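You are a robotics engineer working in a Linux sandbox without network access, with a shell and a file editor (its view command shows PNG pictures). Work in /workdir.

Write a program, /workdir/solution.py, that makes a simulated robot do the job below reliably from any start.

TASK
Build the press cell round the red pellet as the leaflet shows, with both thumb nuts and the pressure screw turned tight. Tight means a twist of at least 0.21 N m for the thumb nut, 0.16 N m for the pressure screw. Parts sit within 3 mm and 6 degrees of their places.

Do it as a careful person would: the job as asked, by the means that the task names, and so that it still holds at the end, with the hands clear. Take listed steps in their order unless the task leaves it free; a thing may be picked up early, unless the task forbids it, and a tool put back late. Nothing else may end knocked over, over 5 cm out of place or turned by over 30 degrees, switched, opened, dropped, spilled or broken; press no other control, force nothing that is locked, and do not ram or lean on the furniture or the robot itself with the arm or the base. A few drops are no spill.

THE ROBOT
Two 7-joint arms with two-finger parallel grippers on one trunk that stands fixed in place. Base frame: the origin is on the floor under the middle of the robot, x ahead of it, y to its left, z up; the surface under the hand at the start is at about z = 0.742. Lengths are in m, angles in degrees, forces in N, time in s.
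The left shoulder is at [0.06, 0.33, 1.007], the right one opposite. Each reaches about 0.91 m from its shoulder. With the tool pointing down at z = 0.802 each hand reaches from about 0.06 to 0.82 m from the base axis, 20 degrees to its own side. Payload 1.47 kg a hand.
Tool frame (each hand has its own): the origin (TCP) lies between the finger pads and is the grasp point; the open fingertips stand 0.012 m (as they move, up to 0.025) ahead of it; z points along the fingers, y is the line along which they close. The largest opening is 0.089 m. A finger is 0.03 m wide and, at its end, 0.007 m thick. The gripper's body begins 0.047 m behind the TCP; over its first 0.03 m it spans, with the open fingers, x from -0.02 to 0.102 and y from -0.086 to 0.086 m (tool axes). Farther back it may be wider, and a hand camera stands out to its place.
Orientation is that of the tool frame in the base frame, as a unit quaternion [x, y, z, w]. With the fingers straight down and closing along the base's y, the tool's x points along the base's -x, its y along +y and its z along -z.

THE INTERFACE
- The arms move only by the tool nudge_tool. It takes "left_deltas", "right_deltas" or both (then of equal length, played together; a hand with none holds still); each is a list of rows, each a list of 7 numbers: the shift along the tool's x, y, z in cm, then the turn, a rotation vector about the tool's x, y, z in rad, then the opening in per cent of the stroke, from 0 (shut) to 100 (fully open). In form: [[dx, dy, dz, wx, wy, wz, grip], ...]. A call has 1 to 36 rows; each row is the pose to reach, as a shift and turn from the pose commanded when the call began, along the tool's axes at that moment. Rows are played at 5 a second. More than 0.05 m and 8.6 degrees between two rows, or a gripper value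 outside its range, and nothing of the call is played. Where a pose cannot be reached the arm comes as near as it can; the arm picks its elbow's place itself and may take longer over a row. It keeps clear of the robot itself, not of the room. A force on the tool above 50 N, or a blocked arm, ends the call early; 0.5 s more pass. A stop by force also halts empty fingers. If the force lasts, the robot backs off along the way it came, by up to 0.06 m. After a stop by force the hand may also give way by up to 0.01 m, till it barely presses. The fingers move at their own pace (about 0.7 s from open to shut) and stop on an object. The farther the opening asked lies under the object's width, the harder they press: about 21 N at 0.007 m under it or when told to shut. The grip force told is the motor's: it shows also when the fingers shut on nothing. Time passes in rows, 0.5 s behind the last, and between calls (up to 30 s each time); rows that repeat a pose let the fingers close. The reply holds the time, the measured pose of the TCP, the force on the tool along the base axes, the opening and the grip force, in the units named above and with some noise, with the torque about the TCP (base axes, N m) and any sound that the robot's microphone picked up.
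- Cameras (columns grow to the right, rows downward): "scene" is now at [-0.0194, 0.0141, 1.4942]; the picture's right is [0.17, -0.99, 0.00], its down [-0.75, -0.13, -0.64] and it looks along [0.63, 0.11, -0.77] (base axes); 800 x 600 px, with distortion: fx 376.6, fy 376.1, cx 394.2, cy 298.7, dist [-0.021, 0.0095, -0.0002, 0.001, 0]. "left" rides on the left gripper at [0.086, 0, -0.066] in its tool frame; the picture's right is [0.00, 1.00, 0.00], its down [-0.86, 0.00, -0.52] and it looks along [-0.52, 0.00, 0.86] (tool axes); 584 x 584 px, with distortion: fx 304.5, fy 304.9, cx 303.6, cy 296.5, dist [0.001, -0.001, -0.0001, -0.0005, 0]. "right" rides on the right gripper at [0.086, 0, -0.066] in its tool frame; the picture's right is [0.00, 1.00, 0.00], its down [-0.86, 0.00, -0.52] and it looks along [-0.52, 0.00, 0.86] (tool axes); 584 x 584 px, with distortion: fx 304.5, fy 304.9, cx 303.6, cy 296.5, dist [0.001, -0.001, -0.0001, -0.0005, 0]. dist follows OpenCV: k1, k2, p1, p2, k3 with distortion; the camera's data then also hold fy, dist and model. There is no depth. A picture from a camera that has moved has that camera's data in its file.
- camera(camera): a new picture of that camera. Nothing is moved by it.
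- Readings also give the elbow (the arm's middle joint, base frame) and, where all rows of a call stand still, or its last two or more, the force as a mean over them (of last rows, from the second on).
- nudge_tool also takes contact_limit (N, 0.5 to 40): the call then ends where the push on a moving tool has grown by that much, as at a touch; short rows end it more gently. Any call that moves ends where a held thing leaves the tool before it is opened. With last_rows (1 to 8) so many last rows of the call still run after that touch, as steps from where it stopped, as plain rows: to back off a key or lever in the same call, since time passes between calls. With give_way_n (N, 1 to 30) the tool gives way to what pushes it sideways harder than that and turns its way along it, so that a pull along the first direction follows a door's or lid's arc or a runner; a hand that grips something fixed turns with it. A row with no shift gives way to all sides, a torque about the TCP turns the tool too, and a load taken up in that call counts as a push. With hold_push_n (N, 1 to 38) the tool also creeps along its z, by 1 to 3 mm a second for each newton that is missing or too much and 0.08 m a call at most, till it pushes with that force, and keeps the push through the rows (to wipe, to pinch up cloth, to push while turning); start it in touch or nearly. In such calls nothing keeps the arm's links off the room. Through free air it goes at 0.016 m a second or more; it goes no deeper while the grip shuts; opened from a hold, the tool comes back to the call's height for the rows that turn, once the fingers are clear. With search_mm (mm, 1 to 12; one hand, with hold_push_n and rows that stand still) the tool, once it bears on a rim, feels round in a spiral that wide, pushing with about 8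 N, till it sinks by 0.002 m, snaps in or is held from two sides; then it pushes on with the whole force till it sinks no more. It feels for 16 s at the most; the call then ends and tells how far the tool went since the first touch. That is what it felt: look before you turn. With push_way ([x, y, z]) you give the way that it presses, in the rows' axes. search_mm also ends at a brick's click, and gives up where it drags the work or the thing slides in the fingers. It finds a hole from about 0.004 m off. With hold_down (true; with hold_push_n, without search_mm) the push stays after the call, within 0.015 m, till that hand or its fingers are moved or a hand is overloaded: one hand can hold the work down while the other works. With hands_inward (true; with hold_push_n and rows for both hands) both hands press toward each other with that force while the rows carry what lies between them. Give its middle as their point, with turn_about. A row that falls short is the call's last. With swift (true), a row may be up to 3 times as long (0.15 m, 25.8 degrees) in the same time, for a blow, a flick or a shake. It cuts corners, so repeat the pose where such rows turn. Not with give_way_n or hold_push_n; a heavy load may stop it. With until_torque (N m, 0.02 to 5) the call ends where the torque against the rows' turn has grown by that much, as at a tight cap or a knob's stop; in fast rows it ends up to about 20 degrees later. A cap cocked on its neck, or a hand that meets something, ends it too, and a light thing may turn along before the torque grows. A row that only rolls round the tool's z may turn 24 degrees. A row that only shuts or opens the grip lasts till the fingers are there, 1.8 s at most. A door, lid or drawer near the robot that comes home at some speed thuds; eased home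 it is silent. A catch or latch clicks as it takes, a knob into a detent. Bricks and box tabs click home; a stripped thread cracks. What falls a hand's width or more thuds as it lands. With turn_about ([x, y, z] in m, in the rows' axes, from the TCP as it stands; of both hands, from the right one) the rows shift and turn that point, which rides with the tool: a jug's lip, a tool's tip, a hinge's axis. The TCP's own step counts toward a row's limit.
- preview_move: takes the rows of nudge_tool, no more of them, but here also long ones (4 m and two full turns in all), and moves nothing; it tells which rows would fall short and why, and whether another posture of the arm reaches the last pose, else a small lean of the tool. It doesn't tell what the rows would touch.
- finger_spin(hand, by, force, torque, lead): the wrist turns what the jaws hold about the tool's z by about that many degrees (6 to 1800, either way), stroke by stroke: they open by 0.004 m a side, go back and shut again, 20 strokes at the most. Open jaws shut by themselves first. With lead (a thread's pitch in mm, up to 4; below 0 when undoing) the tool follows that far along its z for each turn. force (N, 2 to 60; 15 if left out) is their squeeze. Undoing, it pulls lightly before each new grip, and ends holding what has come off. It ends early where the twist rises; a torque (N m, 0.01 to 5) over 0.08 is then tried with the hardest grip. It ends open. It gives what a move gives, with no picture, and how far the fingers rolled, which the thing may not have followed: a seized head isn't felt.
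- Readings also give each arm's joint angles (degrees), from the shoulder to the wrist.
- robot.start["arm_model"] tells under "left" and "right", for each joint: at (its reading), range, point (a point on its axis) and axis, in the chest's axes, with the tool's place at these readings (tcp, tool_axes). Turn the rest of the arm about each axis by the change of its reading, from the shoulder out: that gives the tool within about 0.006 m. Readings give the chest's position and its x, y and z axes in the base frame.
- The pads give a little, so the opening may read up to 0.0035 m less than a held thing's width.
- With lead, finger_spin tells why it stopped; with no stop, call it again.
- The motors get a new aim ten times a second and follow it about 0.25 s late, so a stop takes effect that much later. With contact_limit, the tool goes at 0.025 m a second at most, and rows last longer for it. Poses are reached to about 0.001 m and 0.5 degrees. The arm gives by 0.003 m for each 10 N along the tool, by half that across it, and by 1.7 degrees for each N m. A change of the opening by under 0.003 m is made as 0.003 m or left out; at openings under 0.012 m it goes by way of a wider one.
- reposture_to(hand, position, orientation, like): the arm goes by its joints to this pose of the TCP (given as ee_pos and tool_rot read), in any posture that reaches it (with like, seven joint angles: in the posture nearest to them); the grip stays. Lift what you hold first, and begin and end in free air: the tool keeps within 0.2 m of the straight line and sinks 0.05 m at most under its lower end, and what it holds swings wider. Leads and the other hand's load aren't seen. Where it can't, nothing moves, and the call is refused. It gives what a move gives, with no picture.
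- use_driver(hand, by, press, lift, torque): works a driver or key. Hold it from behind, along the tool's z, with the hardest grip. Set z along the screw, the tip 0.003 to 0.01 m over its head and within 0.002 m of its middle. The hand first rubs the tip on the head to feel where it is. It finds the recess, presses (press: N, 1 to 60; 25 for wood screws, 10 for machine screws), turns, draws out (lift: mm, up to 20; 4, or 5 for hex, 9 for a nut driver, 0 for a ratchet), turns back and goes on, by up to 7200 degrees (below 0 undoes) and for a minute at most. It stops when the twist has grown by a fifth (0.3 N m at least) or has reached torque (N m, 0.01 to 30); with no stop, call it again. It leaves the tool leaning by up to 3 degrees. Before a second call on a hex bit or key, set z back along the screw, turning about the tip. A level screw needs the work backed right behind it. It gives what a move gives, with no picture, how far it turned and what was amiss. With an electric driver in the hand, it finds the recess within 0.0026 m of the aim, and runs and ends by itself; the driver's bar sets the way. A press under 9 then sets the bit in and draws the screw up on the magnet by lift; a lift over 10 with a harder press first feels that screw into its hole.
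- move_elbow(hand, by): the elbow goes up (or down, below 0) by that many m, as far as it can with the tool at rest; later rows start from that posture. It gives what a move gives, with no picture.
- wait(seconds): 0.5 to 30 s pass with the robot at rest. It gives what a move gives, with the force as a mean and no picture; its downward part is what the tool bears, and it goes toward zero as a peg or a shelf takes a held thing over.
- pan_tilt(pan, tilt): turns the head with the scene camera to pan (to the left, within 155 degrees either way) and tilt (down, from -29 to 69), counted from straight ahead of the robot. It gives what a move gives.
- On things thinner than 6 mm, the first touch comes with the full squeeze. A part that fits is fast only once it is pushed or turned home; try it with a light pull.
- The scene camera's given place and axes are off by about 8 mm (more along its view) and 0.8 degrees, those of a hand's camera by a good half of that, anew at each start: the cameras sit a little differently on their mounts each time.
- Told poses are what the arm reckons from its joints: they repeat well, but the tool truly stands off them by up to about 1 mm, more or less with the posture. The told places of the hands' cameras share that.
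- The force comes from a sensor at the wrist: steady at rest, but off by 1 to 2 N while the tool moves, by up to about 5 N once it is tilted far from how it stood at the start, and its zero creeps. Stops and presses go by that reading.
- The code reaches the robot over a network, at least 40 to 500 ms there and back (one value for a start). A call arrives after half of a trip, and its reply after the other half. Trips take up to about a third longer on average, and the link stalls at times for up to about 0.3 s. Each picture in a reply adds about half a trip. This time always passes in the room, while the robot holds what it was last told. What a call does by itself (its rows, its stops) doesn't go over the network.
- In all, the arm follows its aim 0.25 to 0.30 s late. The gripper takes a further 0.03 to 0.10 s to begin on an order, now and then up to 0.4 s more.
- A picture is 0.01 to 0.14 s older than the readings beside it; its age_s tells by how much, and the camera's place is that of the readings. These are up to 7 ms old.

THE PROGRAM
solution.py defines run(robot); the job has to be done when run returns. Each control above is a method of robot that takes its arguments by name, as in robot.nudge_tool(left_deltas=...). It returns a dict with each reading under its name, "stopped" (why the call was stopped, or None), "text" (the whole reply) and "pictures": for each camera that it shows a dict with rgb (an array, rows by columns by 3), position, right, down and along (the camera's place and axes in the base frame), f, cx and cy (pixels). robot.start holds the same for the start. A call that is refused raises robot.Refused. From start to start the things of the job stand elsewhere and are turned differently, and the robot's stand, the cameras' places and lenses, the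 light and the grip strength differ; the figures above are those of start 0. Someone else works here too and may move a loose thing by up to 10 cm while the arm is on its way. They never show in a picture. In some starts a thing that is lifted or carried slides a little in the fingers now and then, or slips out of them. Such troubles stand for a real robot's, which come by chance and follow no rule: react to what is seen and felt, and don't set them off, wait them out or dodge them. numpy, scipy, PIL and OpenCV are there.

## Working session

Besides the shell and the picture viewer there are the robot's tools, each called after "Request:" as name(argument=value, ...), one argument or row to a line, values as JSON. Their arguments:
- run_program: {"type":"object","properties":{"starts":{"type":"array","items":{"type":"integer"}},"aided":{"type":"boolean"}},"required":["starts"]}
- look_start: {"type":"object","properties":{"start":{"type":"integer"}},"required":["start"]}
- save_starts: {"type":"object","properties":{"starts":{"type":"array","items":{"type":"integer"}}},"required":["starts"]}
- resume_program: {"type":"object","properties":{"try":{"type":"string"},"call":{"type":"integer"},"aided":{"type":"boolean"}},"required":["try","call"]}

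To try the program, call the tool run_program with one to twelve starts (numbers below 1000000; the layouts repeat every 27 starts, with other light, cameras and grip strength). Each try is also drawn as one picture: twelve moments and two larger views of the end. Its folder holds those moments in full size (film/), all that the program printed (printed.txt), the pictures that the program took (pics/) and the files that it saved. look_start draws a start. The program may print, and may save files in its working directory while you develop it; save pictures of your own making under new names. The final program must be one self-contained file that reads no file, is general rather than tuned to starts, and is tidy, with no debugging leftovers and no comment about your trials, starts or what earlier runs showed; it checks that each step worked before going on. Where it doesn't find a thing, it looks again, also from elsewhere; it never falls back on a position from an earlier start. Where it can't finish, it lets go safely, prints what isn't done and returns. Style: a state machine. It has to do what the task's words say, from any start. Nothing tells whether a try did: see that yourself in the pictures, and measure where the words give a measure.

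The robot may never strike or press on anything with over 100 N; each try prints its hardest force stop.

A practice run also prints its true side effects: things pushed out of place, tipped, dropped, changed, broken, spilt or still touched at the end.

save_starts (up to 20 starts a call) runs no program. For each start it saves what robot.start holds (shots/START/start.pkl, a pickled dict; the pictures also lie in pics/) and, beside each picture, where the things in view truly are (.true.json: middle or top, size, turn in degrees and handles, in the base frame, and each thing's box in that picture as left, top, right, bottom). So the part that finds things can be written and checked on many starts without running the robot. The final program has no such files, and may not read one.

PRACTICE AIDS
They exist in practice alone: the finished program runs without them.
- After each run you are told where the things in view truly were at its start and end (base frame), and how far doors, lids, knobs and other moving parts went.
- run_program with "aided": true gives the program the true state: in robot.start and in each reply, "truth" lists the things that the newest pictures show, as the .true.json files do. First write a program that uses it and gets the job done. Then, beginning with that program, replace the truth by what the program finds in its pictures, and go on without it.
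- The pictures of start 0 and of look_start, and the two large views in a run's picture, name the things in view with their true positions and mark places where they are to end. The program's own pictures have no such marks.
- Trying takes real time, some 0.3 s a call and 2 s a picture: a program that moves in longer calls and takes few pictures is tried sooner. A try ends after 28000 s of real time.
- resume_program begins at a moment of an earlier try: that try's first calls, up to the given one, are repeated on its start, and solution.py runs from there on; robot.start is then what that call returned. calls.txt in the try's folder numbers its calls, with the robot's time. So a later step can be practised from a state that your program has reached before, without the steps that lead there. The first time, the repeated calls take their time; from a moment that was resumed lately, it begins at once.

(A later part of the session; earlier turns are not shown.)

```bash
cd /workdir && wc -l dev/p*.py && cat dev/p1_vision.py
```

```text
  407 dev/p1_vision.py
  278 dev/p2_parts.py
  211 dev/p3_arm.py
  563 dev/p4_job.py
  138 dev/p9_dev.py
 1597 total
"""Builds the press cell round the red pellet, as a state machine.

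Each hand camera is calibrated on its own fingers.  Things are found and
measured by fitting their outlines to the pictures, set down by touch, and
checked in a new picture before the next step of the leaflet begins.
Lengths are in m, except in the tables of shapes, which are in mm.
"""
from collections import Counter
from contextlib import suppress
from copy import copy
from dataclasses import dataclass
from itertools import product

import cv2
import numpy as np
from scipy.spatial.transform import Rotation

MM = 0.001
UP = np.array([0.0, 0.0, 1.0])
BENCH_Z = 0.742
TRAY_FLOOR = 0.0037


# ------------------------------------------------------------------ geometry

def turn(vector_deg):
    return Rotation.from_rotvec(np.radians(vector_deg)).as_matrix()


def heading(deg):
    return np.array([np.cos(np.radians(deg)), np.sin(np.radians(deg)), 0.0])


def bearing(vector):
    return float(np.degrees(np.arctan2(vector[1], vector[0])))


def wrapped(deg, period=360.0):
    return (deg + period / 2) % period - period / 2


def apart(a, b):
    """The level distance between two points."""
    return float(np.hypot(a[0] - b[0], a[1] - b[1]))


def at_height(point, z):
    return np.array([point[0], point[1], z])


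@dataclass
class Pose:
    pos: np.ndarray
    rot: np.ndarray

    @staticmethod
    def upright(pos, yaw=0.0):
        return Pose(np.array(pos, float), turn(UP * yaw))

    @property
    def yaw(self):
        return bearing(self.rot[:, 0])

    @property
    def tilt(self):
        return float(np.degrees(np.arccos(self.rot[2, 2].clip(-1, 1))))

    def outer(self, points):
        return np.asarray(points) @ self.rot.T + self.pos

    def inner(self, points):
        return (np.asarray(points) - self.pos) @ self.rot

    def inverse(self):
        return Pose(-self.rot.T @ self.pos, self.rot.T)

    def __matmul__(self, other):
        return Pose(self.outer(other.pos), self.rot @ other.rot)

    def moved(self, step):
        """Shifted (mm) and turned (degrees) along its own axes."""
        return self @ Pose(step[:3] * MM, turn(step[3:]))


def rays_hit_box(points, eye, box):
    """Whether the lines from the points to the eye pass through the box."""
    ray = eye - points
    ray = np.where(np.abs(ray) < 1e-9, 1e-9, ray)
    a, b = (box[0::2] - points) / ray, (box[1::2] - points) / ray
    return np.minimum(a, b).max(-1).clip(0) < np.maximum(a, b).min(-1).clip(max=1)


def rays_hit_tube(points, eye, tube):
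    x, bore, radius, foot, top = tube
    ray, start = eye - points, points[:, :2] - [x, 0.0]
    rise = np.where(np.abs(ray[:, 2]) < 1e-9, 1e-9, ray[:, 2])
    a, b = (foot - points[:, 2]) / rise, (top - points[:, 2]) / rise
    first, last = np.minimum(a, b).clip(0), np.maximum(a, b).clip(max=1)
    nearest = -(start * ray[:, :2]).sum(1) / ((ray[:, :2] ** 2).sum(1) + 1e-12)
    spans = [np.hypot(*(start + t[:, None] * ray[:, :2]).T)
             for t in (first, last, np.clip(nearest, first, last))]
    return (first < last) & (spans[2] < radius) & (np.maximum(spans[0], spans[1]) > bore)


class Shape:
    """A part's body and edges, from the middle of its underside.

    tubes: (x, bore radius, radius, foot, top); rims: round edges that show from
    above (x, radius, z); hems: those lower down; slab: (half length, half width, foot, top).
    """
    SKIN = 0.4 * MM

    def __init__(self, tubes, rims, hems=(), slab=None):
        self.tubes = np.array(tubes) * MM
        self.rims = np.array(rims) * MM
        self.rings = np.array([*rims, *hems]) * MM
        self.slab = None if slab is None else np.array(slab) * MM

    def hides(self, points, eye):
        hidden = np.zeros(len(points), bool)
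        for tube in self.tubes:
            skin = self.SKIN * np.array([0, tube[1] > 0, -1, 1, -1])
            hidden |= rays_hit_tube(points, eye, tube + skin)
        if self.slab is not None:
            length, width, foot, top = self.slab + self.SKIN * np.array([-1, -1, 1, -1])
            hidden |= rays_hit_box(points, eye, np.array([-length, length, -width, width, foot, top]))
        return hidden

    def outline(self, eye):
        """Points and directions of the edges that face the eye."""
        points, ways = [], []

        def line(a, b, spacing):
            a, b = np.array(a), np.array(b)
            count = max(2, int(np.linalg.norm(b - a) / spacing))
            points.append(np.linspace(a, b, count))
            ways.append(np.tile((b - a) / np.linalg.norm(b - a), (count, 1)))

        for x, radius, z in self.rings:
            angles = np.linspace(0, 2 * np.pi, int(16 + 2400 * radius), endpoint=False)
            cos, sin = np.cos(angles), np.sin(angles)
            points.append(np.c_[x + radius * cos, radius * sin, z + 0 * cos])
            ways.append(np.c_[-sin, cos, 0 * cos])
        for x, _, radius, foot, top in self.tubes:
            span = np.hypot(eye[0] - x, eye[1])
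            if span > 2 * radius and (top - foot) * span > 0.003 * np.linalg.norm(eye):
                for side in (1, -1):
                    angle = np.arctan2(eye[1], eye[0] - x) + side * np.arccos(radius / span)
                    rim = [x + radius * np.cos(angle), radius * np.sin(angle)]
                    line(rim + [foot + 1.5 * MM], rim + [top - 1.5 * MM], 0.0015 + (top - foot) / 40)
        if self.slab is not None:
            length, width, foot, top = self.slab
            corner = 7 * MM
            for z in (foot, top):
                for side in (1, -1):
                    line([corner - length, side * width, z], [length - corner, side * width, z], 0.004)
                    line([side * length, corner - width, z], [side * length, width - corner, z], 0.002)
        points, ways = np.vstack(points), np.vstack(ways)
        shown = ~self.hides(points, eye)
        return points[shown], ways[shown]


# ------------------------------------------------------- the hand and its camera

STROKE = 0.089
CAMERA_MOUNT = Pose(np.array([0.086, 0.0, -0.066]),
                    turn([0, -31.15, 0]) @ turn([0, 0, 90]))

# Straight edges of one finger's outline (mm, from its pad with the jaws open),
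# each with the number of points that are measured on it.
FINGER_EDGES = [((-14.3, 0.0, -19.3), (-14.3, 0.0, 7.7), 14),
                ((-10.8, 0.05, 12.2), (11.2, 0.05, 12.2), 10),
                ((15.5, 2.5, 11.75), (15.5, 5.5, 11.75), 3),
                ((16.25, 6.9, 9.7), (16.25, 6.9, -1.3), 6),
                ((8.25, 13.9, -0.3), (8.25, 13.9, -19.3), 10),
                ((8.65, 19.5, -32.9), (8.65, 29.0, -42.4), 8)]
FINGER_BOXES = np.array([(-16, 17, -0.6, 8, -28, 13), (-10, 10, 0, 15, -40, 4),
                         (-13, 14, 2, 21, -48, -22), (-13, 14, 8, 44, -62, -35)]) * MM
PALM_BOX = np.array([-22, 22, -56, 56, -150, -45]) * MM


def finger_advance(width):
    """How far the fingers stand ahead of where they are when fully open."""
    return np.sqrt(0.055 ** 2 - (width / 2 - 0.009) ** 2) - 0.04204


def tip_ahead(width):
    return 0.012 + finger_advance(width)


def finger_outline(width):
    points, ways = [], []
    for side in (1, -1):
        for a, b, count in FINGER_EDGES:
            line = np.linspace(a, b, count) * MM + [0, width / 2, finger_advance(width)]
            way = (line[-1] - line[0]) / np.linalg.norm(line[-1] - line[0])
            points.append(line * [1, side, 1])
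            ways.append(np.tile(way * [side, 1, side], (count, 1)))
    return np.vstack(points), np.vstack(ways)


def hand_boxes(width):
    boxes = FINGER_BOXES + np.repeat([0, width / 2, finger_advance(width)], 2)
    return [PALM_BOX, *boxes, *(boxes[:, [0, 1, 3, 2, 4, 5]] * [1, 1, -1, -1, 1, 1])]


def sample(image, pixels, how=cv2.INTER_LINEAR):
    flat = pixels.reshape(1, -1, 2).astype(np.float32)
    parts = [cv2.remap(image, flat[:, i:i + 30000], None, how, borderMode=cv2.BORDER_REPLICATE)
             for i in range(0, flat.shape[1], 30000)]
    return np.concatenate(parts, 1).reshape(*pixels.shape[:-1], -1)


class Picture:
    """A hand camera's picture, with the place of the tool and of the camera."""

    def __init__(self, shot, tcp, width, mount):
        self.rgb = shot["rgb"].astype(np.float32)
        self.lens = (shot["f"], shot.get("fy", shot["f"]), shot["cx"], shot["cy"],
                     *shot.get("dist", [0] * 5))
        axes = Rotation.from_matrix(np.c_[shot["right"], shot["down"], shot["along"]]).as_matrix()
        self.tool = Pose(np.array(tcp, float), axes @ CAMERA_MOUNT.rot.T)
        self.camera = self.tool @ mount
        self.width = width
        self.smooth = cv2.GaussianBlur(self.rgb, (0, 0), 0.7)
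        steps = np.linalg.norm(self.smooth[:, 1:] - self.smooth[:, :-1], axis=2)
        self.grain = max(0.8, float(np.median(steps)))
        self.covers = []

    def bare(self):
        picture = copy(self)
        picture.covers = []
        return picture

    def behind(self, things):
        """The same picture, with these things (shape, pose) known to hide what lies behind them."""
        picture = copy(self)
        picture.covers = self.covers + things
        return picture

    def to_pixels(self, points):
        """From the camera's own axes to pixels."""
        fx, fy, cx, cy, k1, k2, p1, p2, k3 = self.lens
        depth = np.maximum(points[..., 2], 0.01)
        x, y = (points[..., 0] / depth).clip(-3, 3), (points[..., 1] / depth).clip(-3, 3)
        r2 = x * x + y * y
        scale = 1 + r2 * (k1 + r2 * (k2 + r2 * k3))
        return np.stack([cx + fx * (x * scale + 2 * p1 * x * y + p2 * (r2 + 2 * x * x)),
                         cy + fy * (y * scale + 2 * p2 * x * y + p1 * (r2 + 2 * y * y))], -1)

    def project(self, points):
        return self.to_pixels(self.camera.inner(points))

    def colours(self, points):
        return sample(self.smooth, self.project(points))

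    def shows(self, points):
        """Which points are in the picture, and behind neither the hand nor a known thing."""
        pixels = self.project(points)
        shown = ((pixels > 5) & (pixels < np.array(self.rgb.shape[1::-1]) - 6)).all(1)
        local, eye = self.tool.inner(points), self.tool.inner(self.camera.pos)
        for box in hand_boxes(self.width):
            shown &= ~rays_hit_box(local, eye, box)
        for shape, pose in self.covers:
            shown &= ~shape.hides(pose.inner(points), pose.inner(self.camera.pos))
        return shown

    def edges(self, pixels, normals, reach, brightening=False):
        """The offset and strength of the likeliest edge across each outline point."""
        across = np.arange(-reach - 1.5, reach + 1.51, 0.5)
        along = normals[:, ::-1] * [1, -1]
        grid = (pixels[:, None, None] + across[:, None, None] * normals[:, None, None]
                + np.array([-1.0, 0.0, 1.0])[:, None] * along[:, None, None])
        profile = sample(self.rgb, grid, cv2.INTER_CUBIC).mean(2)
        step = profile[:, 2:] - profile[:, :-2]
        size = step.mean(2) if brightening else np.linalg.norm(step, axis=2)
        before, here, after, across = size[:, :-2], size[:, 1:-1], size[:, 2:], across[2:-2]
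        peaks = here * ((here >= before) & (here > after))
        pick = np.arange(len(pixels)), np.argmax(peaks * np.exp(-0.7 * (across / reach) ** 2), 1)
        bend = np.minimum(before[pick] - 2 * here[pick] + after[pick], -1e-6)
        return across[pick[1]] + (0.25 * (before[pick] - after[pick]) / bend).clip(-0.5, 0.5), peaks[pick]

    def agreement(self, pixels, normals):
        """For each outline point, from -1 to 1: whether an edge runs along it."""
        along = normals[:, ::-1] * [1, -1]
        power = [((sample(self.smooth, pixels + way) - sample(self.smooth, pixels - way)) ** 2).sum(1)
                 for way in (0.8 * normals, 0.8 * along)]
        return (power[0] - 3 * power[1]) / (power[0] + 3 * power[1] + (4 * self.grain) ** 2)

    def edge_maps(self, count):
        """For so many directions, round half a turn: how much of an edge faces that way near each pixel."""
        dy, dx = np.gradient(self.smooth, axis=(0, 1))
        total = (dx * dx + dy * dy).sum(2)
        across = [((cos * dx + sin * dy) ** 2).sum(2) for cos, sin, _ in map(heading, np.arange(count) * 180 / count)]
        return np.array([cv2.GaussianBlur(((4 * power - 3 * total) / (total + (4 * self.grain) ** 2)).clip(0), (0, 0), 2)
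                         for power in across])


def with_normals(project, points, ways):
    pixels = project(points)
    along = project(points + 0.1 * MM * ways) - pixels
    along /= np.linalg.norm(along, axis=1, keepdims=True) + 1e-12
    return pixels, along[:, ::-1] * [1, -1]


def robust_step(residuals, values, spread, scale, rounds=4):
    """Least squares that discounts outliers; spread is how far each value may be from zero."""
    values, free = values.copy(), np.flatnonzero(spread)
    base = residuals(values)
    slopes = np.stack([(residuals(values + 0.01 * np.eye(len(values))[i]) - base) / 0.01 for i in free], 1)
    step = np.zeros(len(free))
    for k in range(rounds):
        weights = 1 / (1 + ((base + slopes @ step) / (scale * (2 if k == 0 else 1))) ** 2)
        prior = 1 / spread[free] ** 2
        step = -np.linalg.solve(slopes.T @ (slopes * weights[:, None]) + np.diag(prior),
                                slopes.T @ (weights * base) + prior * values[free])
    values[free] += step
    return values


def calibrate(pictures):
    """The camera's true mount, from the fingers' outline; and the share of it that fits."""
    shifts = np.stack(np.meshgrid(*[np.arange(-20, 20.1, 1.25)] * 3), -1).reshape(-1, 3)
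    votes = np.zeros(len(shifts))
    for picture in pictures:
        points, ways = finger_outline(picture.width)
        _, normals = with_normals(lambda p: picture.to_pixels(CAMERA_MOUNT.inner(p)), points, ways)
        pixels = picture.to_pixels(CAMERA_MOUNT.inner(points) - shifts[:, None] * MM)
        light = np.log(8 + picture.smooth.mean(2))
        votes += (sample(light, pixels + 3 * normals) - sample(light, pixels - 3 * normals)).clip(-0.4, 0.4).mean((1, 2))
    mounts = []
    for _ in range(5):
        best = shifts[np.argmax(votes)]
        mounts.append(refine_mount(pictures, best))
        votes[np.linalg.norm(shifts - best, axis=1) < 4] = -np.inf
    return max(mounts, key=lambda mount: mount[1])


def refine_mount(pictures, shift):
    values = np.r_[shift, np.zeros(3 + len(pictures))]
    spread = np.r_[[25.0] * 3, [2.0] * 3, [0.6] * len(pictures)]

    def outline(values, i):
        mount = CAMERA_MOUNT.moved(values[:6])
        return with_normals(lambda p: pictures[i].to_pixels(mount.inner(p)),
                            *finger_outline(pictures[i].width + values[6 + i] * MM))

    for reach in (7, 5, 4, 3, 2, 2):
        found = []
        for i, picture in enumerate(pictures):
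            pixels, normals = outline(values, i)
            offsets, strength = picture.edges(pixels, normals, reach, brightening=True)
            found.append((pixels + offsets[:, None] * normals, normals, strength > 2 * picture.grain))

        def misses(values):
            return np.concatenate([((outline(values, i)[0] - marks) * normals).sum(1)[clear]
                                   for i, (marks, normals, clear) in enumerate(found)])

        values = robust_step(misses, values, spread, reach / 5)
    return CAMERA_MOUNT.moved(values[:6]), np.sum(np.abs(misses(values)) < 0.6) / (len(pixels) * len(pictures))


# --------------------------------------------------------------- measuring things

@dataclass
class Match:
    pose: Pose
    score: float  # how well the picture's edges follow the outline, up to 1
    share: float  # how much of the outline is in view


def fit(pictures, shape, guess, spread, reaches=(4, 2.5, 1.5)):
    """Fits a shape's outline to pictures.

    spread: how far the pose may differ from the guess along (mm) and about
    (degrees) its own axes; a zero holds that value.
    """
    spread = np.array(spread, float)
    values = np.zeros(6)

    def visible(picture, pose):
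        points, ways = shape.outline(pose.inner(picture.camera.pos))
        shown = picture.shows(pose.outer(points))
        pixels, normals = with_normals(lambda p: picture.project(pose.outer(p)), points[shown], ways[shown])
        return points[shown], pixels, normals, shown.mean()

    for reach in reaches:
        found = []
        for picture in pictures:
            points, pixels, normals, _ = visible(picture, guess.moved(values))
            if len(points) >= 8:
                offsets, strength = picture.edges(pixels, normals, reach)
                clear = strength > 3 * picture.grain
                found.append((picture, points[clear], (pixels + offsets[:, None] * normals)[clear], normals[clear]))
        if sum(len(entry[1]) for entry in found) < 8:
            return Match(guess, 0.0, 0.0)

        def misses(values):
            pose = guess.moved(values)
            return np.concatenate([((picture.project(pose.outer(points)) - marks) * normals).sum(1)
                                   for picture, points, marks, normals in found])

        values = robust_step(misses, values, spread / 2, reach / 2.5)
    pose = guess.moved(values)
    views = [(picture, *visible(picture, pose)) for picture in pictures]
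    votes = [picture.agreement(pixels, normals) for picture, points, pixels, normals, _ in views if len(points)]
    return Match(pose, float(np.concatenate(votes).mean()) if votes else 0.0, max(view[4] for view in views))
```

```bash
cd /workdir && cat dev/p2_parts.py
```

```text
# ------------------------------------------------------------------- the parts

# Colours as (log R/G, log B/G, log G) against the bench mat, each with its tolerance.
WHITE = [((0.29, 0.13, 0.60), (0.14, 0.14, 0.35))]
STEEL = [((0.29, 0.13, 0.25), (0.14, 0.14, 0.75))]
BLACK = [((0.29, 0.13, -0.80), (0.20, 0.20, 0.55))]
BEIGE = [((0.42, -0.15, 0.18), (0.17, 0.17, 0.45))]
BRASS = [((0.50, -0.60, 0.10), (0.22, 0.40, 0.70)), ((0.30, -0.05, 0.75), (0.14, 0.30, 0.30))]
BLUE = [((-0.08, 0.60, -0.42), (0.30, 0.25, 0.65))]
RED = [((1.10, -0.15, -0.70), (0.45, 0.35, 0.65))]


@dataclass(eq=False)
class Kind:
    name: str
    shape: Shape
    tints: list
    face: tuple  # inner radius, radius and height of the upper face that bears the tint
    span: float  # the width that the jaws take
    grip: float  # where the fingertips go, over the underside
    rest: float = 3.7  # the underside's height over the bench, as it lies ready
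    merit: float = 0.25  # how well a picture must match to show it
    below: tuple = ()  # further tubes, which only show when it has tumbled
    reversible: bool = False

    def __post_init__(self):
        tubes = [*self.below, *(self.shape.tubes / MM).round(1)]
        rings = Counter((0, r, z) for _, bore, radius, foot, top in tubes for r in (bore, radius) for z in (foot, top))
        self.solid = Shape(tubes, [ring for ring, count in rings.items() if ring[1] and count == 1])
        _, _, radius, foot, top = max(self.shape.tubes, key=lambda tube: tube[2] * (tube[4] - tube[3]))
        self.girth, self.waist = 2 * radius, foot + 0.6 * (top - foot)  # where it is taken when it has tumbled
        self.face = np.array(self.face) * MM
        self.span, self.grip, self.rest = self.span * MM, self.grip * MM, self.rest * MM
        self.height = self.shape.tubes[:, 4].max()
        self.round = self.shape.slab is None


POSTS = (-70, 70)
FRAME = Kind("frame",
             Shape([(x, 0, 7, 14.7, 105.7) for x in POSTS] + [(x, 0, 4, 105.7, 133.7) for x in POSTS],
                   [(0, 19, 14.2)] + [(x, 6.8, 105.7) for x in POSTS] + [(x, 3.5, 133.7) for x in POSTS],
                   slab=(90, 36, 0.7, 14.7)),
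             STEEL, face=(0, 0, 14.7), span=14.5, grip=70, rest=0)
LOWER_INSULATOR = Kind("white insulator",
                       Shape([(0, 0, 18, 0, 7), (0, 13.5, 18, 7, 12.6)],
                             [(0, 18, 12.6), (0, 13.5, 12.1)], [(0, 18, 0.2)]),
                       WHITE, face=(13.5, 18, 12.6), span=36, grip=5.5)
ANVIL = Kind("steel anvil",
             Shape([(0, 0, 12.9, 0, 10.3), (0, 0, 6.3, 10.3, 26.2)],
                   [(0, 5.6, 26.1), (0, 12.7, 10.1)], [(0, 12.9, 0), (0, 6.4, 11.1)]),
             STEEL, face=(0, 12.7, 10.5), span=12.7, grip=13.5, merit=0.1)
SLEEVE = Kind("beige sleeve",
              Shape([(0, 7, 17, 0, 3.2), (0, 7, 12.3, 3.2, 32.6)],
                    [(0, 12.3, 32.3), (0, 6.7, 31.8)], [(0, 17, 3.2), (0, 17, 0)]),
              BEIGE, face=(7, 12, 32.6), span=24, grip=14)
JACKET = Kind("blue jacket",
              Shape([(0, 13, 18.9, 0, 22.8)], [(0, 18.9, 22.8), (0, 13, 22)], [(0, 18.8, 0)]),
              BLUE, face=(13, 18.9, 22.8), span=36.7, grip=7, reversible=True)
PELLET = Kind("red pellet", Shape([(0, 0, 6.4, 0, 8.6)], [(0, 6.4, 8.6)], [(0, 6.4, 0.2)]),
              RED, face=(0, 6.4, 8.6), span=12.8, grip=4, reversible=True)
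PLUNGER = Kind("brass plunger",
               Shape([(0, 0, 12.9, 18.3, 29.5), (0, 0, 6.3, 0, 18.3)],
                     [(0, 13, 29.2)], [(0, 13, 18.8), (0, 6.2, 0)]),
               BRASS, face=(0, 12.8, 29.2), span=26, grip=18)
UPPER_INSULATOR = Kind("black insulator",
                       Shape([(0, 13.5, 18, 0, 5), (0, 0, 18, 5, 12.6)],
                             [(0, 17.9, 12.3), (0, 8.9, 13.2)], [(0, 17.8, 0)]),
                       BLACK, face=(8.9, 17.9, 12.6), span=36, grip=4.5)
BRIDGE = Kind("blue bridge",
              Shape([(0, 5, 11, 12, 17.5)],
                    [(0, 11, 17.5), (0, 5.3, 16)] + [(x, 4.6, 11.5) for x in POSTS],
                    slab=(86, 16, 0, 11.8)),
              BLUE, face=(0, 0, 11.8), span=32, grip=2)
WASHER = Kind("washer", Shape([(0, 5, 10.7, 0, 3.6)], [(0, 10.6, 3.6), (0, 5, 3.2)]),
              STEEL, face=(5, 10.6, 3.6), span=21.4, grip=-2.5, rest=10.7, merit=0.15, reversible=True)
NUT = Kind("thumb nut", Shape([(0, 4.6, 13.7, 5, 14.6)], [(0, 13.4, 14.6), (0, 4.6, 14.3)], [(0, 13.7, 5)]),
           BRASS, face=(4.6, 13.4, 14.6), span=27.2, grip=5, below=((0, 4.6, 8, 0, 5),))
SCREW = Kind("pressure screw",
             Shape([(0, 0, 16.6, 36, 49.6), (0, 0, 4.8, 12, 36)], [(0, 16.8, 49.2)], [(0, 16.5, 36)]),
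             BLACK, face=(0, 16.5, 49.6), span=33.2, grip=36, below=((0, 0, 4, 0, 12),))


# --------------------------------------------------------------- finding things

def tint(colours):
    logs = np.log(colours + 4)
    return np.stack([logs[..., 0] - logs[..., 1], logs[..., 2] - logs[..., 1], logs[..., 1]], -1)


def mat_tint(pictures):
    colours = np.vstack([picture.smooth[::4, ::4].reshape(-1, 3) for picture in pictures])
    red, green, blue = colours.T
    return tint(np.median(colours[(green > 1.15 * red) & (green > 1.03 * blue) & (green > 30)], 0))


def likeness(colours, kind, mat):
    tints = tint(colours) - mat
    return np.max([1 / (1 + (((tints - middle) / tolerance) ** 2).sum(-1) ** 2)
                   for middle, tolerance in kind.tints], 0)


def stencil(radius, pitch):
    ticks = np.arange(-int(radius / pitch) - 2, int(radius / pitch) + 3) * pitch
    return np.meshgrid(ticks, ticks)


def weighted_mean(image, weights, pattern=1.0):
    kernel = (pattern * weights / weights.sum()).astype(np.float32)
    return cv2.filter2D(image.astype(np.float32), -1, kernel, borderType=cv2.BORDER_CONSTANT)


def rim_votes(colours, radius, grain, pitch):
    """For each place in a plan view, how much of a circle round it is an edge."""
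    x, y = stencil(radius, pitch)
    rim, twice = (1 - np.abs(np.hypot(x, y) - radius) / pitch).clip(0), 2 * np.arctan2(y, x)
    dy, dx = np.gradient(colours, axis=(0, 1))
    xx, yy, xy = (dx * dx).sum(2), (dy * dy).sum(2), (dx * dy).sum(2)
    power = xx + yy + (1.5 * grain) ** 2
    return (weighted_mean((xx - yy) / power, rim, np.cos(twice))
            + weighted_mean(2 * xy / power, rim, np.sin(twice))).clip(0.001)


def slab_votes(alike, shown, kind, pitch):
    """For each place in a plan view, how well a slab of that colour fits there, and at which yaw."""
    length, width = kind.shape.slab[:2]
    x, y = stencil(np.hypot(length, width) + 0.02, pitch)
    yaws, votes = np.arange(0, 180, 3), []
    for yaw in yaws:
        cos, sin, _ = heading(yaw)
        beyond = np.maximum(np.abs(x * cos + y * sin) - length, np.abs(y * cos - x * sin) - width)
        inside, border = 1.0 * (beyond < 0), 1.0 * ((beyond > 0) & (beyond < 0.014))
        votes.append(weighted_mean(np.where(shown, alike, 0.4), inside) - weighted_mean(alike * shown, border))
    return np.max(votes, 0), yaws[np.argmax(votes, 0)]


def spot(picture, kind, mat, around, reach):
    """Where the picture shows things of this kind near a place, the likeliest first.

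    What lies in line with a known thing is left out.
    """
    pitch, margin = (1.0 * MM, 0.02) if kind.round else (2.5 * MM, 0.1)
    x, y = stencil(reach + margin, pitch)
    foot = np.stack([around[0] + x, around[1] + y, np.full(x.shape, BENCH_Z + kind.rest)], -1)
    inner, radius, face_z = kind.face
    eye, sparse = picture.camera.pos, foot[::2, ::2] + face_z * UP
    sparse = eye + (sparse - eye) * (eye[2] - BENCH_Z) / (eye[2] - sparse[..., 2:])
    shown = picture.shows(sparse.reshape(-1, 3)).reshape(sparse.shape[:2])
    shown = cv2.resize(shown.astype(np.uint8), x.shape, interpolation=cv2.INTER_NEAREST)
    alike = likeness(picture.colours(foot + face_z * UP), kind, mat)
    if kind.round:
        spans = np.hypot(*stencil(radius, pitch))
        rims = [rim_votes(picture.colours(foot + z * UP), r, picture.grain, pitch) for _, r, z in kind.shape.rims]
        votes = np.prod(rims, 0) ** (1 / len(rims)) * weighted_mean(
            alike * shown, 1.0 * ((spans > inner + pitch / 2) & (spans < radius - pitch / 2)))
        yaws, spread, reaches = 0 * x, (4, 4, 0, 0, 0, 0), (3, 2, 1.5)
    else:
        votes, yaws = slab_votes(alike, shown, kind, pitch)
        spread, reaches = (10, 10, 0, 0, 0, 6), (8, 6, 4, 2.5, 1.5)
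    found = []
    for _ in range(4):
        best = np.unravel_index(np.argmax(votes), votes.shape)
        if votes[best] < 0.15:
            break
        match = fit([picture], kind.shape, Pose.upright(foot[best], yaws[best]), spread, reaches)
        found.append((votes[best] * match.score * match.share, match.pose))
        votes[np.hypot(x - x[best], y - y[best]) < margin] = 0
    return [pose for merit, pose in sorted(found, key=lambda entry: -entry[0]) if merit > kind.merit]


def spot_colour(picture, kind, mat, around, reach):
    """Where the picture shows patches of this kind's colour and size near a place, the nearest first."""
    pitch, radius = 1.5 * MM, kind.girth / 2
    x, y = stencil(reach, pitch)
    plan = np.stack([around[0] + x, around[1] + y, np.full(x.shape, BENCH_Z + TRAY_FLOOR + 0.8 * radius)], -1)
    alike = likeness(picture.colours(plan), kind, mat) * picture.shows(plan.reshape(-1, 3)).reshape(x.shape)
    spans = np.hypot(*stencil(2.5 * radius, pitch)) / radius
    votes = weighted_mean(alike, 1.0 * (spans < 0.8)) - weighted_mean(alike, 1.0 * (np.abs(spans - 2) < 0.5))
    found = []
    while votes.max() > 0.35 and len(found) < 3:
        best = np.unravel_index(np.argmax(votes), votes.shape)
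        found.append(Pose.upright(at_height(plan[best], BENCH_Z + kind.rest)))
        votes[np.hypot(x - x[best], y - y[best]) < 2 * radius] = 0
    return sorted(found, key=lambda pose: apart(pose.pos, around))


def floor_near(pictures, mat, pos, radius):
    """The height of what a part stands on: the bench where the mat shows round it, else a tray."""
    ring = np.array([at_height(pos, BENCH_Z) + (radius + 0.008) * heading(angle) for angle in range(0, 360, 10)])
    hues = (tint(np.vstack([picture.colours(ring) for picture in pictures])) - mat)[:, :2]
    return BENCH_Z + TRAY_FLOOR * (np.mean(np.abs(hues).max(1) < 0.14) < 0.4)


def measure_loose(pictures, kind, mat, guess):
    """Measures a part that stands near a guessed place: on its rest, on a tray's floor or on the bench."""
    spread = (4, 4, 4, 0, 0, 0 if kind.round else 3)
    drops = {0.0, TRAY_FLOOR - kind.rest, -kind.rest}
    match = max((fit(pictures, kind.shape, Pose(guess.pos + drop * UP, guess.rot), spread, (6, 4, 2.5, 1.5))
                 for drop in drops), key=lambda found: found.score)
    pos = match.pose.pos
    floors = floor_near(pictures, mat, pos, kind.span / 2) + np.array([0.0, kind.rest - TRAY_FLOOR])
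    gaps = np.abs(floors - pos[2] - MM)
    if gaps.min() < 4 * MM:
        pos[2] = floors[np.argmin(gaps)]
    return match


def measure_tumbled(pictures, kind, mat, around):
    """Measures a round part that rests near a place with its axis in any direction."""
    shape, count = kind.solid, 12
    maps = [picture.edge_maps(count) for picture in pictures]
    x, y = stencil(0.02, 2 * MM)
    shifts = np.stack([x, y, 0 * x], -1).reshape(-1, 1, 3)
    belt = np.array([kind.waist * UP + 0.4 * kind.girth * heading(angle) for angle in range(0, 360, 30)])
    guesses = []
    for tilt in (0, 18, 36, 54, 72, 90) + (() if kind.reversible else (108, 180)):
        cos, sin, _ = heading(tilt)
        foot = BENCH_Z + TRAY_FLOOR / 2 - (shape.rings[:, 2] * cos - shape.rings[:, 1] * sin).min()
        for angle in np.linspace(0, 360, max(1, int(24 * sin)), endpoint=False):
            rot = turn(tilt * heading(angle))
            pose = Pose(at_height(around - kind.waist * rot[:, 2], foot), rot)
            edges = []
            for picture, edge_map in zip(pictures, maps):
                points, ways = shape.outline(pose.inner(picture.camera.pos))
                shown = picture.shows(pose.outer(points))
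                pixels, normals = with_normals(lambda p: picture.project(pose.outer(p)), points[shown], ways[shown])
                pixels = pixels + picture.project(pose.pos + shifts) - picture.project(pose.pos)
                u, v = np.rint(pixels).astype(int).clip(0, np.array(edge_map.shape[:0:-1]) - 1).T
                ways = np.rint(np.arctan2(normals[:, 1], normals[:, 0]) * count / np.pi).astype(int) % count
                edges.append(edge_map[ways[:, None], v, u])
            edges = np.vstack(edges)
            alike = np.mean([likeness(picture.colours(pose.outer(belt) + shifts), kind, mat) for picture in pictures], (0, 2))
            votes = alike * edges.sum(0) / max(len(edges), 40)
            guesses.append((votes.max(), Pose(pose.pos + shifts[np.argmax(votes), 0], rot)))
    guesses.sort(key=lambda guess: -guess[0])
    return max((fit(pictures, shape, pose, (6, 6, 6, 20, 20, 0), (6, 4, 3, 2, 1.5)) for _, pose in guesses[:14]),
               key=lambda match: match.score)


def measure_seated(pictures, kind, place, rise):
    """Measures a part at its place, or caught higher up on its way there if that fits clearly better."""
    def match(height):
        guess = Pose(place.pos + height * UP, place.rot)
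        return fit(pictures, kind.shape, guess, (2, 2, 3, 0, 0, 0 if kind.round else 1))

    seated = match(0.0)
    caught = max(map(match, np.arange(3.5 * MM, rise + 3.5 * MM, 3.5 * MM)), key=lambda found: found.score)
    return caught if caught.score > seated.score + 0.12 else seated


def pellet_share(pictures, mat, place):
    """How much of the pellet's face shows red at its place, down in the bore, where it has no outline."""
    _, radius, z = PELLET.face
    x, y = stencil(radius, 0.5 * MM)
    points = place.outer(np.stack([x, y, z + 0 * x], -1)[np.hypot(x, y) < radius - MM])
    colours = np.vstack([picture.colours(points)[picture.shows(points)] for picture in pictures])
    return float(np.sum(tint(colours)[:, 0] - mat[0] > 0.85) / max(len(colours), 20))


def measure_held(picture, kind, held):
    """Measures a part in the fingers; it has left the pose that it had only if that fits clearly better."""
    def match(pose, play):
        spread = (0.3, 0.3, play, 0, 0 if kind.round else play, 0)
        return fit([picture], kind.shape, picture.tool @ pose, spread, (3, 2, 1.5))

    pads = Pose.upright([0, 0, tip_ahead(kind.span) - 4 * MM])
    changes = [Pose.upright([0, 0, down * MM]) for down in (-4, -2, 2, 3.5, 5, 6.5, 8, 10, 12)]
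    if not kind.round:
        changes += [pads.moved(np.array([0, 0, 0, 0, lean, 0])) @ pads.inverse() for lean in (-12, -8, -4, 4, 8, 12)]
    same = match(held, 1.5)
    other = max((match(change @ held, 1.5) for change in changes), key=lambda found: found.score)
    return other if other.score > same.score + 0.12 else same


def lean_of(held):
    """How far a held part is turned about the line between the pads."""
    return float(np.degrees(np.arctan2(-held.rot[0, 2], -held.rot[2, 2])))
```

```bash
cd /workdir && cat dev/p3_arm.py
```

```text
# -------------------------------------------------------------------- the arms

DOWN = np.diag([-1.0, 1.0, -1.0])
TRAVEL_Z = 0.935
LOOK_Z = 0.86
BODY_BOXES = np.array([(-22, 22, -80, 80, -150, -47), (0, 104, -18, 18, -150, -47),
                       (-120, 50, -60, 60, -300, -190)]) * MM
CAMERA_TIP = np.array([104, 0, -47]) * MM
FINGERTIPS = np.array([(-15, 0, 24), (15, 0, 24), (0, 0, -20)]) * MM
TRIMS = (np.array(list(product(*[(0, -1, 1, -2, 2)] * 3, *[(0, -1, 1)] * 3)))
         * np.repeat([MM, np.radians(0.5)], 3))
STILL = Pose.upright([0, 0, 0])


class Slipped(Exception):
    """The jaws no longer hold their load."""


def lean_and_yaw(rot):
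    """A tool's orientation as a yaw about the vertical, then a lean (a rotation vector)."""
    axis = np.cross(-UP, rot[:, 2])
    sine = np.linalg.norm(axis)
    lean = axis * np.degrees(np.arctan2(sine, -rot[2, 2])) / max(sine, 1e-9)
    return lean, bearing(-turn(-lean) @ rot[:, 0])


def clearance(tool, width, obstacles):
    """The least level gap between the hand and upright cylinders (x, y, radius, top)."""
    boxes, gap = np.array([*hand_boxes(width), *BODY_BOXES]), np.inf
    for x, y, radius, top in obstacles:
        axis = tool.inner([(x, y, z) for z in np.linspace(BENCH_Z, top, 8)])
        nearest = tool.outer(axis[:, None].clip(boxes[:, 0::2], boxes[:, 1::2]))
        spans = np.hypot(*(nearest[nearest[..., 2] < top + 0.003, :2] - [x, y]).T)
        gap = min(gap, spans.min(initial=np.inf) - radius)
    return gap


class Arm:
    """One arm with its hand and camera.

    The hand's yaw is counted as a swivel from the arm's own direction, where
    the wrist has its stop; moves never turn it through there.
    """
    SPAN = 0.637
    HAND = (0.076, 0.247)  # how far the TCP lies outward of and under the wrist
    SWIVELS = np.arange(30, 331, 3)
    POSTURE = [25, 10, 0, 120, 0, 60, -90]

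    def __init__(self, robot, side):
        self.robot, self.side = robot, side
        self.sign = 1 if side == "left" else -1
        self.shoulder = np.array([0.06, 0.33 * self.sign, 1.007])
        self.home = np.array([0.46, 0.33 * self.sign, 0.97])
        self.mount, self.mat, self.opening = CAMERA_MOUNT, None, STROKE
        self.load = None  # the width of what the jaws hold
        self.note(robot.start)

    def note(self, reply):
        self.reply = reply
        self.pose = Pose(np.array(self.reading("ee_pos")), Rotation.from_quat(self.reading("tool_rot")).as_matrix())
        self.width, self.twist = self.reading("grip_width"), self.reading("ft_torque")[2]
        if self.load and self.width < self.load - 3 * MM:
            self.load = None
            raise Slipped
        return reply

    def reading(self, name):
        return self.reply[f"{self.side}_{name}"]

    @property
    def yaw(self):
        return lean_and_yaw(self.pose.rot)[1]

    def azimuth(self, pos):
        return bearing(pos - self.shoulder)

    def swivel(self, pos, yaw):
        return (yaw - self.azimuth(pos)) % 360

    def sideways(self, pos, swivel=90):
        """A yaw with the camera on the side toward the other arm."""
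        return self.azimuth(pos) + self.sign * swivel

    def lean_for(self, pos):
        """The least outward lean, as a rotation vector, with which the hand reaches a place."""
        outward = heading(self.azimuth(pos))
        for degrees in range(30):
            lean = np.cross(outward, UP) * degrees
            wrist = pos + turn(lean) @ (self.HAND[1] * UP - self.HAND[0] * outward)
            if np.linalg.norm(wrist - self.shoulder) < self.SPAN:
                break
        return lean

    def stance(self, pos, yaw, pitch=0.0):
        """The hand pointing down, or pitched so that its camera rises."""
        return Pose(pos, turn(self.lean_for(pos)) @ turn(UP * yaw) @ DOWN @ turn([0, pitch, 0]))

    def play(self, steps, **options):
        """Plays poses given in the tool's axes; tells why they were stopped, if they were."""
        rows = [[*map(float, 100 * step.pos), *map(float, Rotation.from_matrix(step.rot).as_rotvec()),
                 float(np.clip(100 * self.opening / STROKE, 0, 100))] for step in steps]
        return self.note(self.robot.nudge_tool(**{self.side + "_deltas": rows}, **options))["stopped"]

    def move(self, goal, stride=0.035, **options):
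        """Goes straight to a pose, starting and stopping softly."""
        while True:
            ends = []
            for pose in (self.pose, goal):
                lean, yaw = lean_and_yaw(pose.rot)
                ends.append(np.r_[pose.pos, lean, self.swivel(pose.pos, yaw)])
            change = ends[1] - ends[0]
            angle = np.linalg.norm(change[3:6]) + abs(change[6]) + 150 * apart(goal.pos, self.pose.pos)
            count = int(np.ceil(1.3 * max(np.linalg.norm(change[:3]) / stride, angle / 7.5, 0.1)))
            shares = np.arange(1, count + 1) / count
            shares -= 0.3 * np.sin(2 * np.pi * shares) / (2 * np.pi)
            path = [Pose(at[:3], turn(at[3:6]) @ turn(UP * (at[6] + self.azimuth(at[:3]))) @ DOWN)
                    for at in ends[0] + shares[:36, None] * change]
            stopped = self.play([self.pose.inverse() @ pose for pose in path], **options)
            if stopped or count <= 36 or np.linalg.norm(self.pose.pos - path[-1].pos) > 0.02:
                return stopped

    def settle(self, goal, marks=FINGERTIPS):
        """Goes to a pose, then trims it for the marks (points in the tool's axes) to stand right.

        The arm moves in whole steps along and about the base's axes, so a
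        slight lean serves as the fine adjustment.  Tells whether it got there.
        """
        self.move(goal)
        for slack in (0.2 * MM, 0.45 * MM):
            levers = marks @ self.pose.rot.T
            misses = (self.pose.pos + levers - goal.outer(marks)
                      + TRIMS[:, None, :3] + np.cross(TRIMS[:, None, 3:], levers))
            skews = Rotation.from_matrix(self.pose.rot @ goal.rot.T).as_rotvec() + TRIMS[:, 3:]
            costs = (((misses * [1, 1, 0.3]) ** 2).sum(2).mean(1) + ((0.025 * skews) ** 2).sum(1)
                     + slack ** 2 * TRIMS.any(1))
            trim = TRIMS[np.argmin(costs)]
            if not trim.any():
                break
            local = trim.reshape(2, 3) @ self.pose.rot
            self.play([Pose(local[0], turn(np.degrees(local[1])))] * 2)
        return np.linalg.norm(self.pose.pos - goal.pos) < 2.5 * MM

    def shift(self, by, stride=0.035, **options):
        return self.move(Pose(self.pose.pos + by, self.pose.rot), stride, **options)

    def rise(self, z):
        if z > self.pose.pos[2] + MM:
            self.move(self.stance(at_height(self.pose.pos, z), self.yaw))

    def travel(self, pos, yaw, over=TRAVEL_Z):
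        """Goes up, across above everything on the bench, and down."""
        if apart(pos, self.pose.pos) > 0.012:
            self.rise(over)
            self.move(self.stance(at_height(pos, max(over, pos[2])), yaw))
        if np.linalg.norm(pos - self.pose.pos) > 2 * MM or abs(wrapped(yaw - self.yaw)) > 1:
            self.move(self.stance(pos, yaw))

    def feel(self, by, limit=3.0, pace=1.0 * MM):
        """Moves slowly until it touches something; tells whether it did."""
        count = int(np.clip(np.linalg.norm(by) / pace, 2, 36))
        way = self.pose.rot.T @ by
        return bool(self.play([Pose.upright(way * (i + 1) / count) for i in range(count)], contact_limit=limit))

    def jaws(self, opening):
        self.opening, self.load = min(opening, STROKE), None
        self.play([STILL] * 3)

    def take(self, span):
        """Shuts the jaws; tells whether they hold something of that width."""
        self.jaws(0)
        if abs(self.width - span) < 2.5 * MM:
            self.load = self.width
        return self.load is not None

    def roll(self, degrees, rows):
        self.play([Pose.upright([0, 0, 0], degrees * (i + 1) / rows) for i in range(rows)])

    def spin(self, degrees, torque, pitch):
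        """Runs a thread along, stroke by stroke; tells whether the twist rose to the torque, and how far it turned."""
        self.load = None
        reply = self.note(self.robot.finger_spin(hand=self.side, by=float(degrees), force=20, torque=torque,
                                                 lead=float(pitch / MM)))
        self.opening = self.width
        return "torque asked" in (reply["stopped"] or ""), abs(reply.get("fingers rolled", degrees))

    def look(self):
        shot = self.robot.camera(camera=self.side)["pictures"][self.side]
        return Picture(shot, self.pose.pos, self.width, self.mount)

    def take_posture(self):
        """Goes home in the posture from which the whole bench is reached smoothly."""
        goal = self.stance(self.home, self.sideways(self.home))
        self.note(self.robot.reposture_to(hand=self.side, position=goal.pos.tolist(), like=self.POSTURE,
                                          orientation=Rotation.from_matrix(goal.rot).as_quat().tolist()))

    def park(self):
        aside = self.home + [-0.03, 0.09 * self.sign, 0]
        self.travel(aside, self.sideways(aside))

    def calibrate_camera(self):
        """Tells whether the fingers' outline was found."""
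        pictures = []
        for opening in (STROKE, 0.05, 0.02):
            self.jaws(opening)
            pictures.append(self.look())
        self.jaws(STROKE)
        self.mount, share = calibrate(pictures)
        self.mat = mat_tint(pictures)
        return share > 0.65
```

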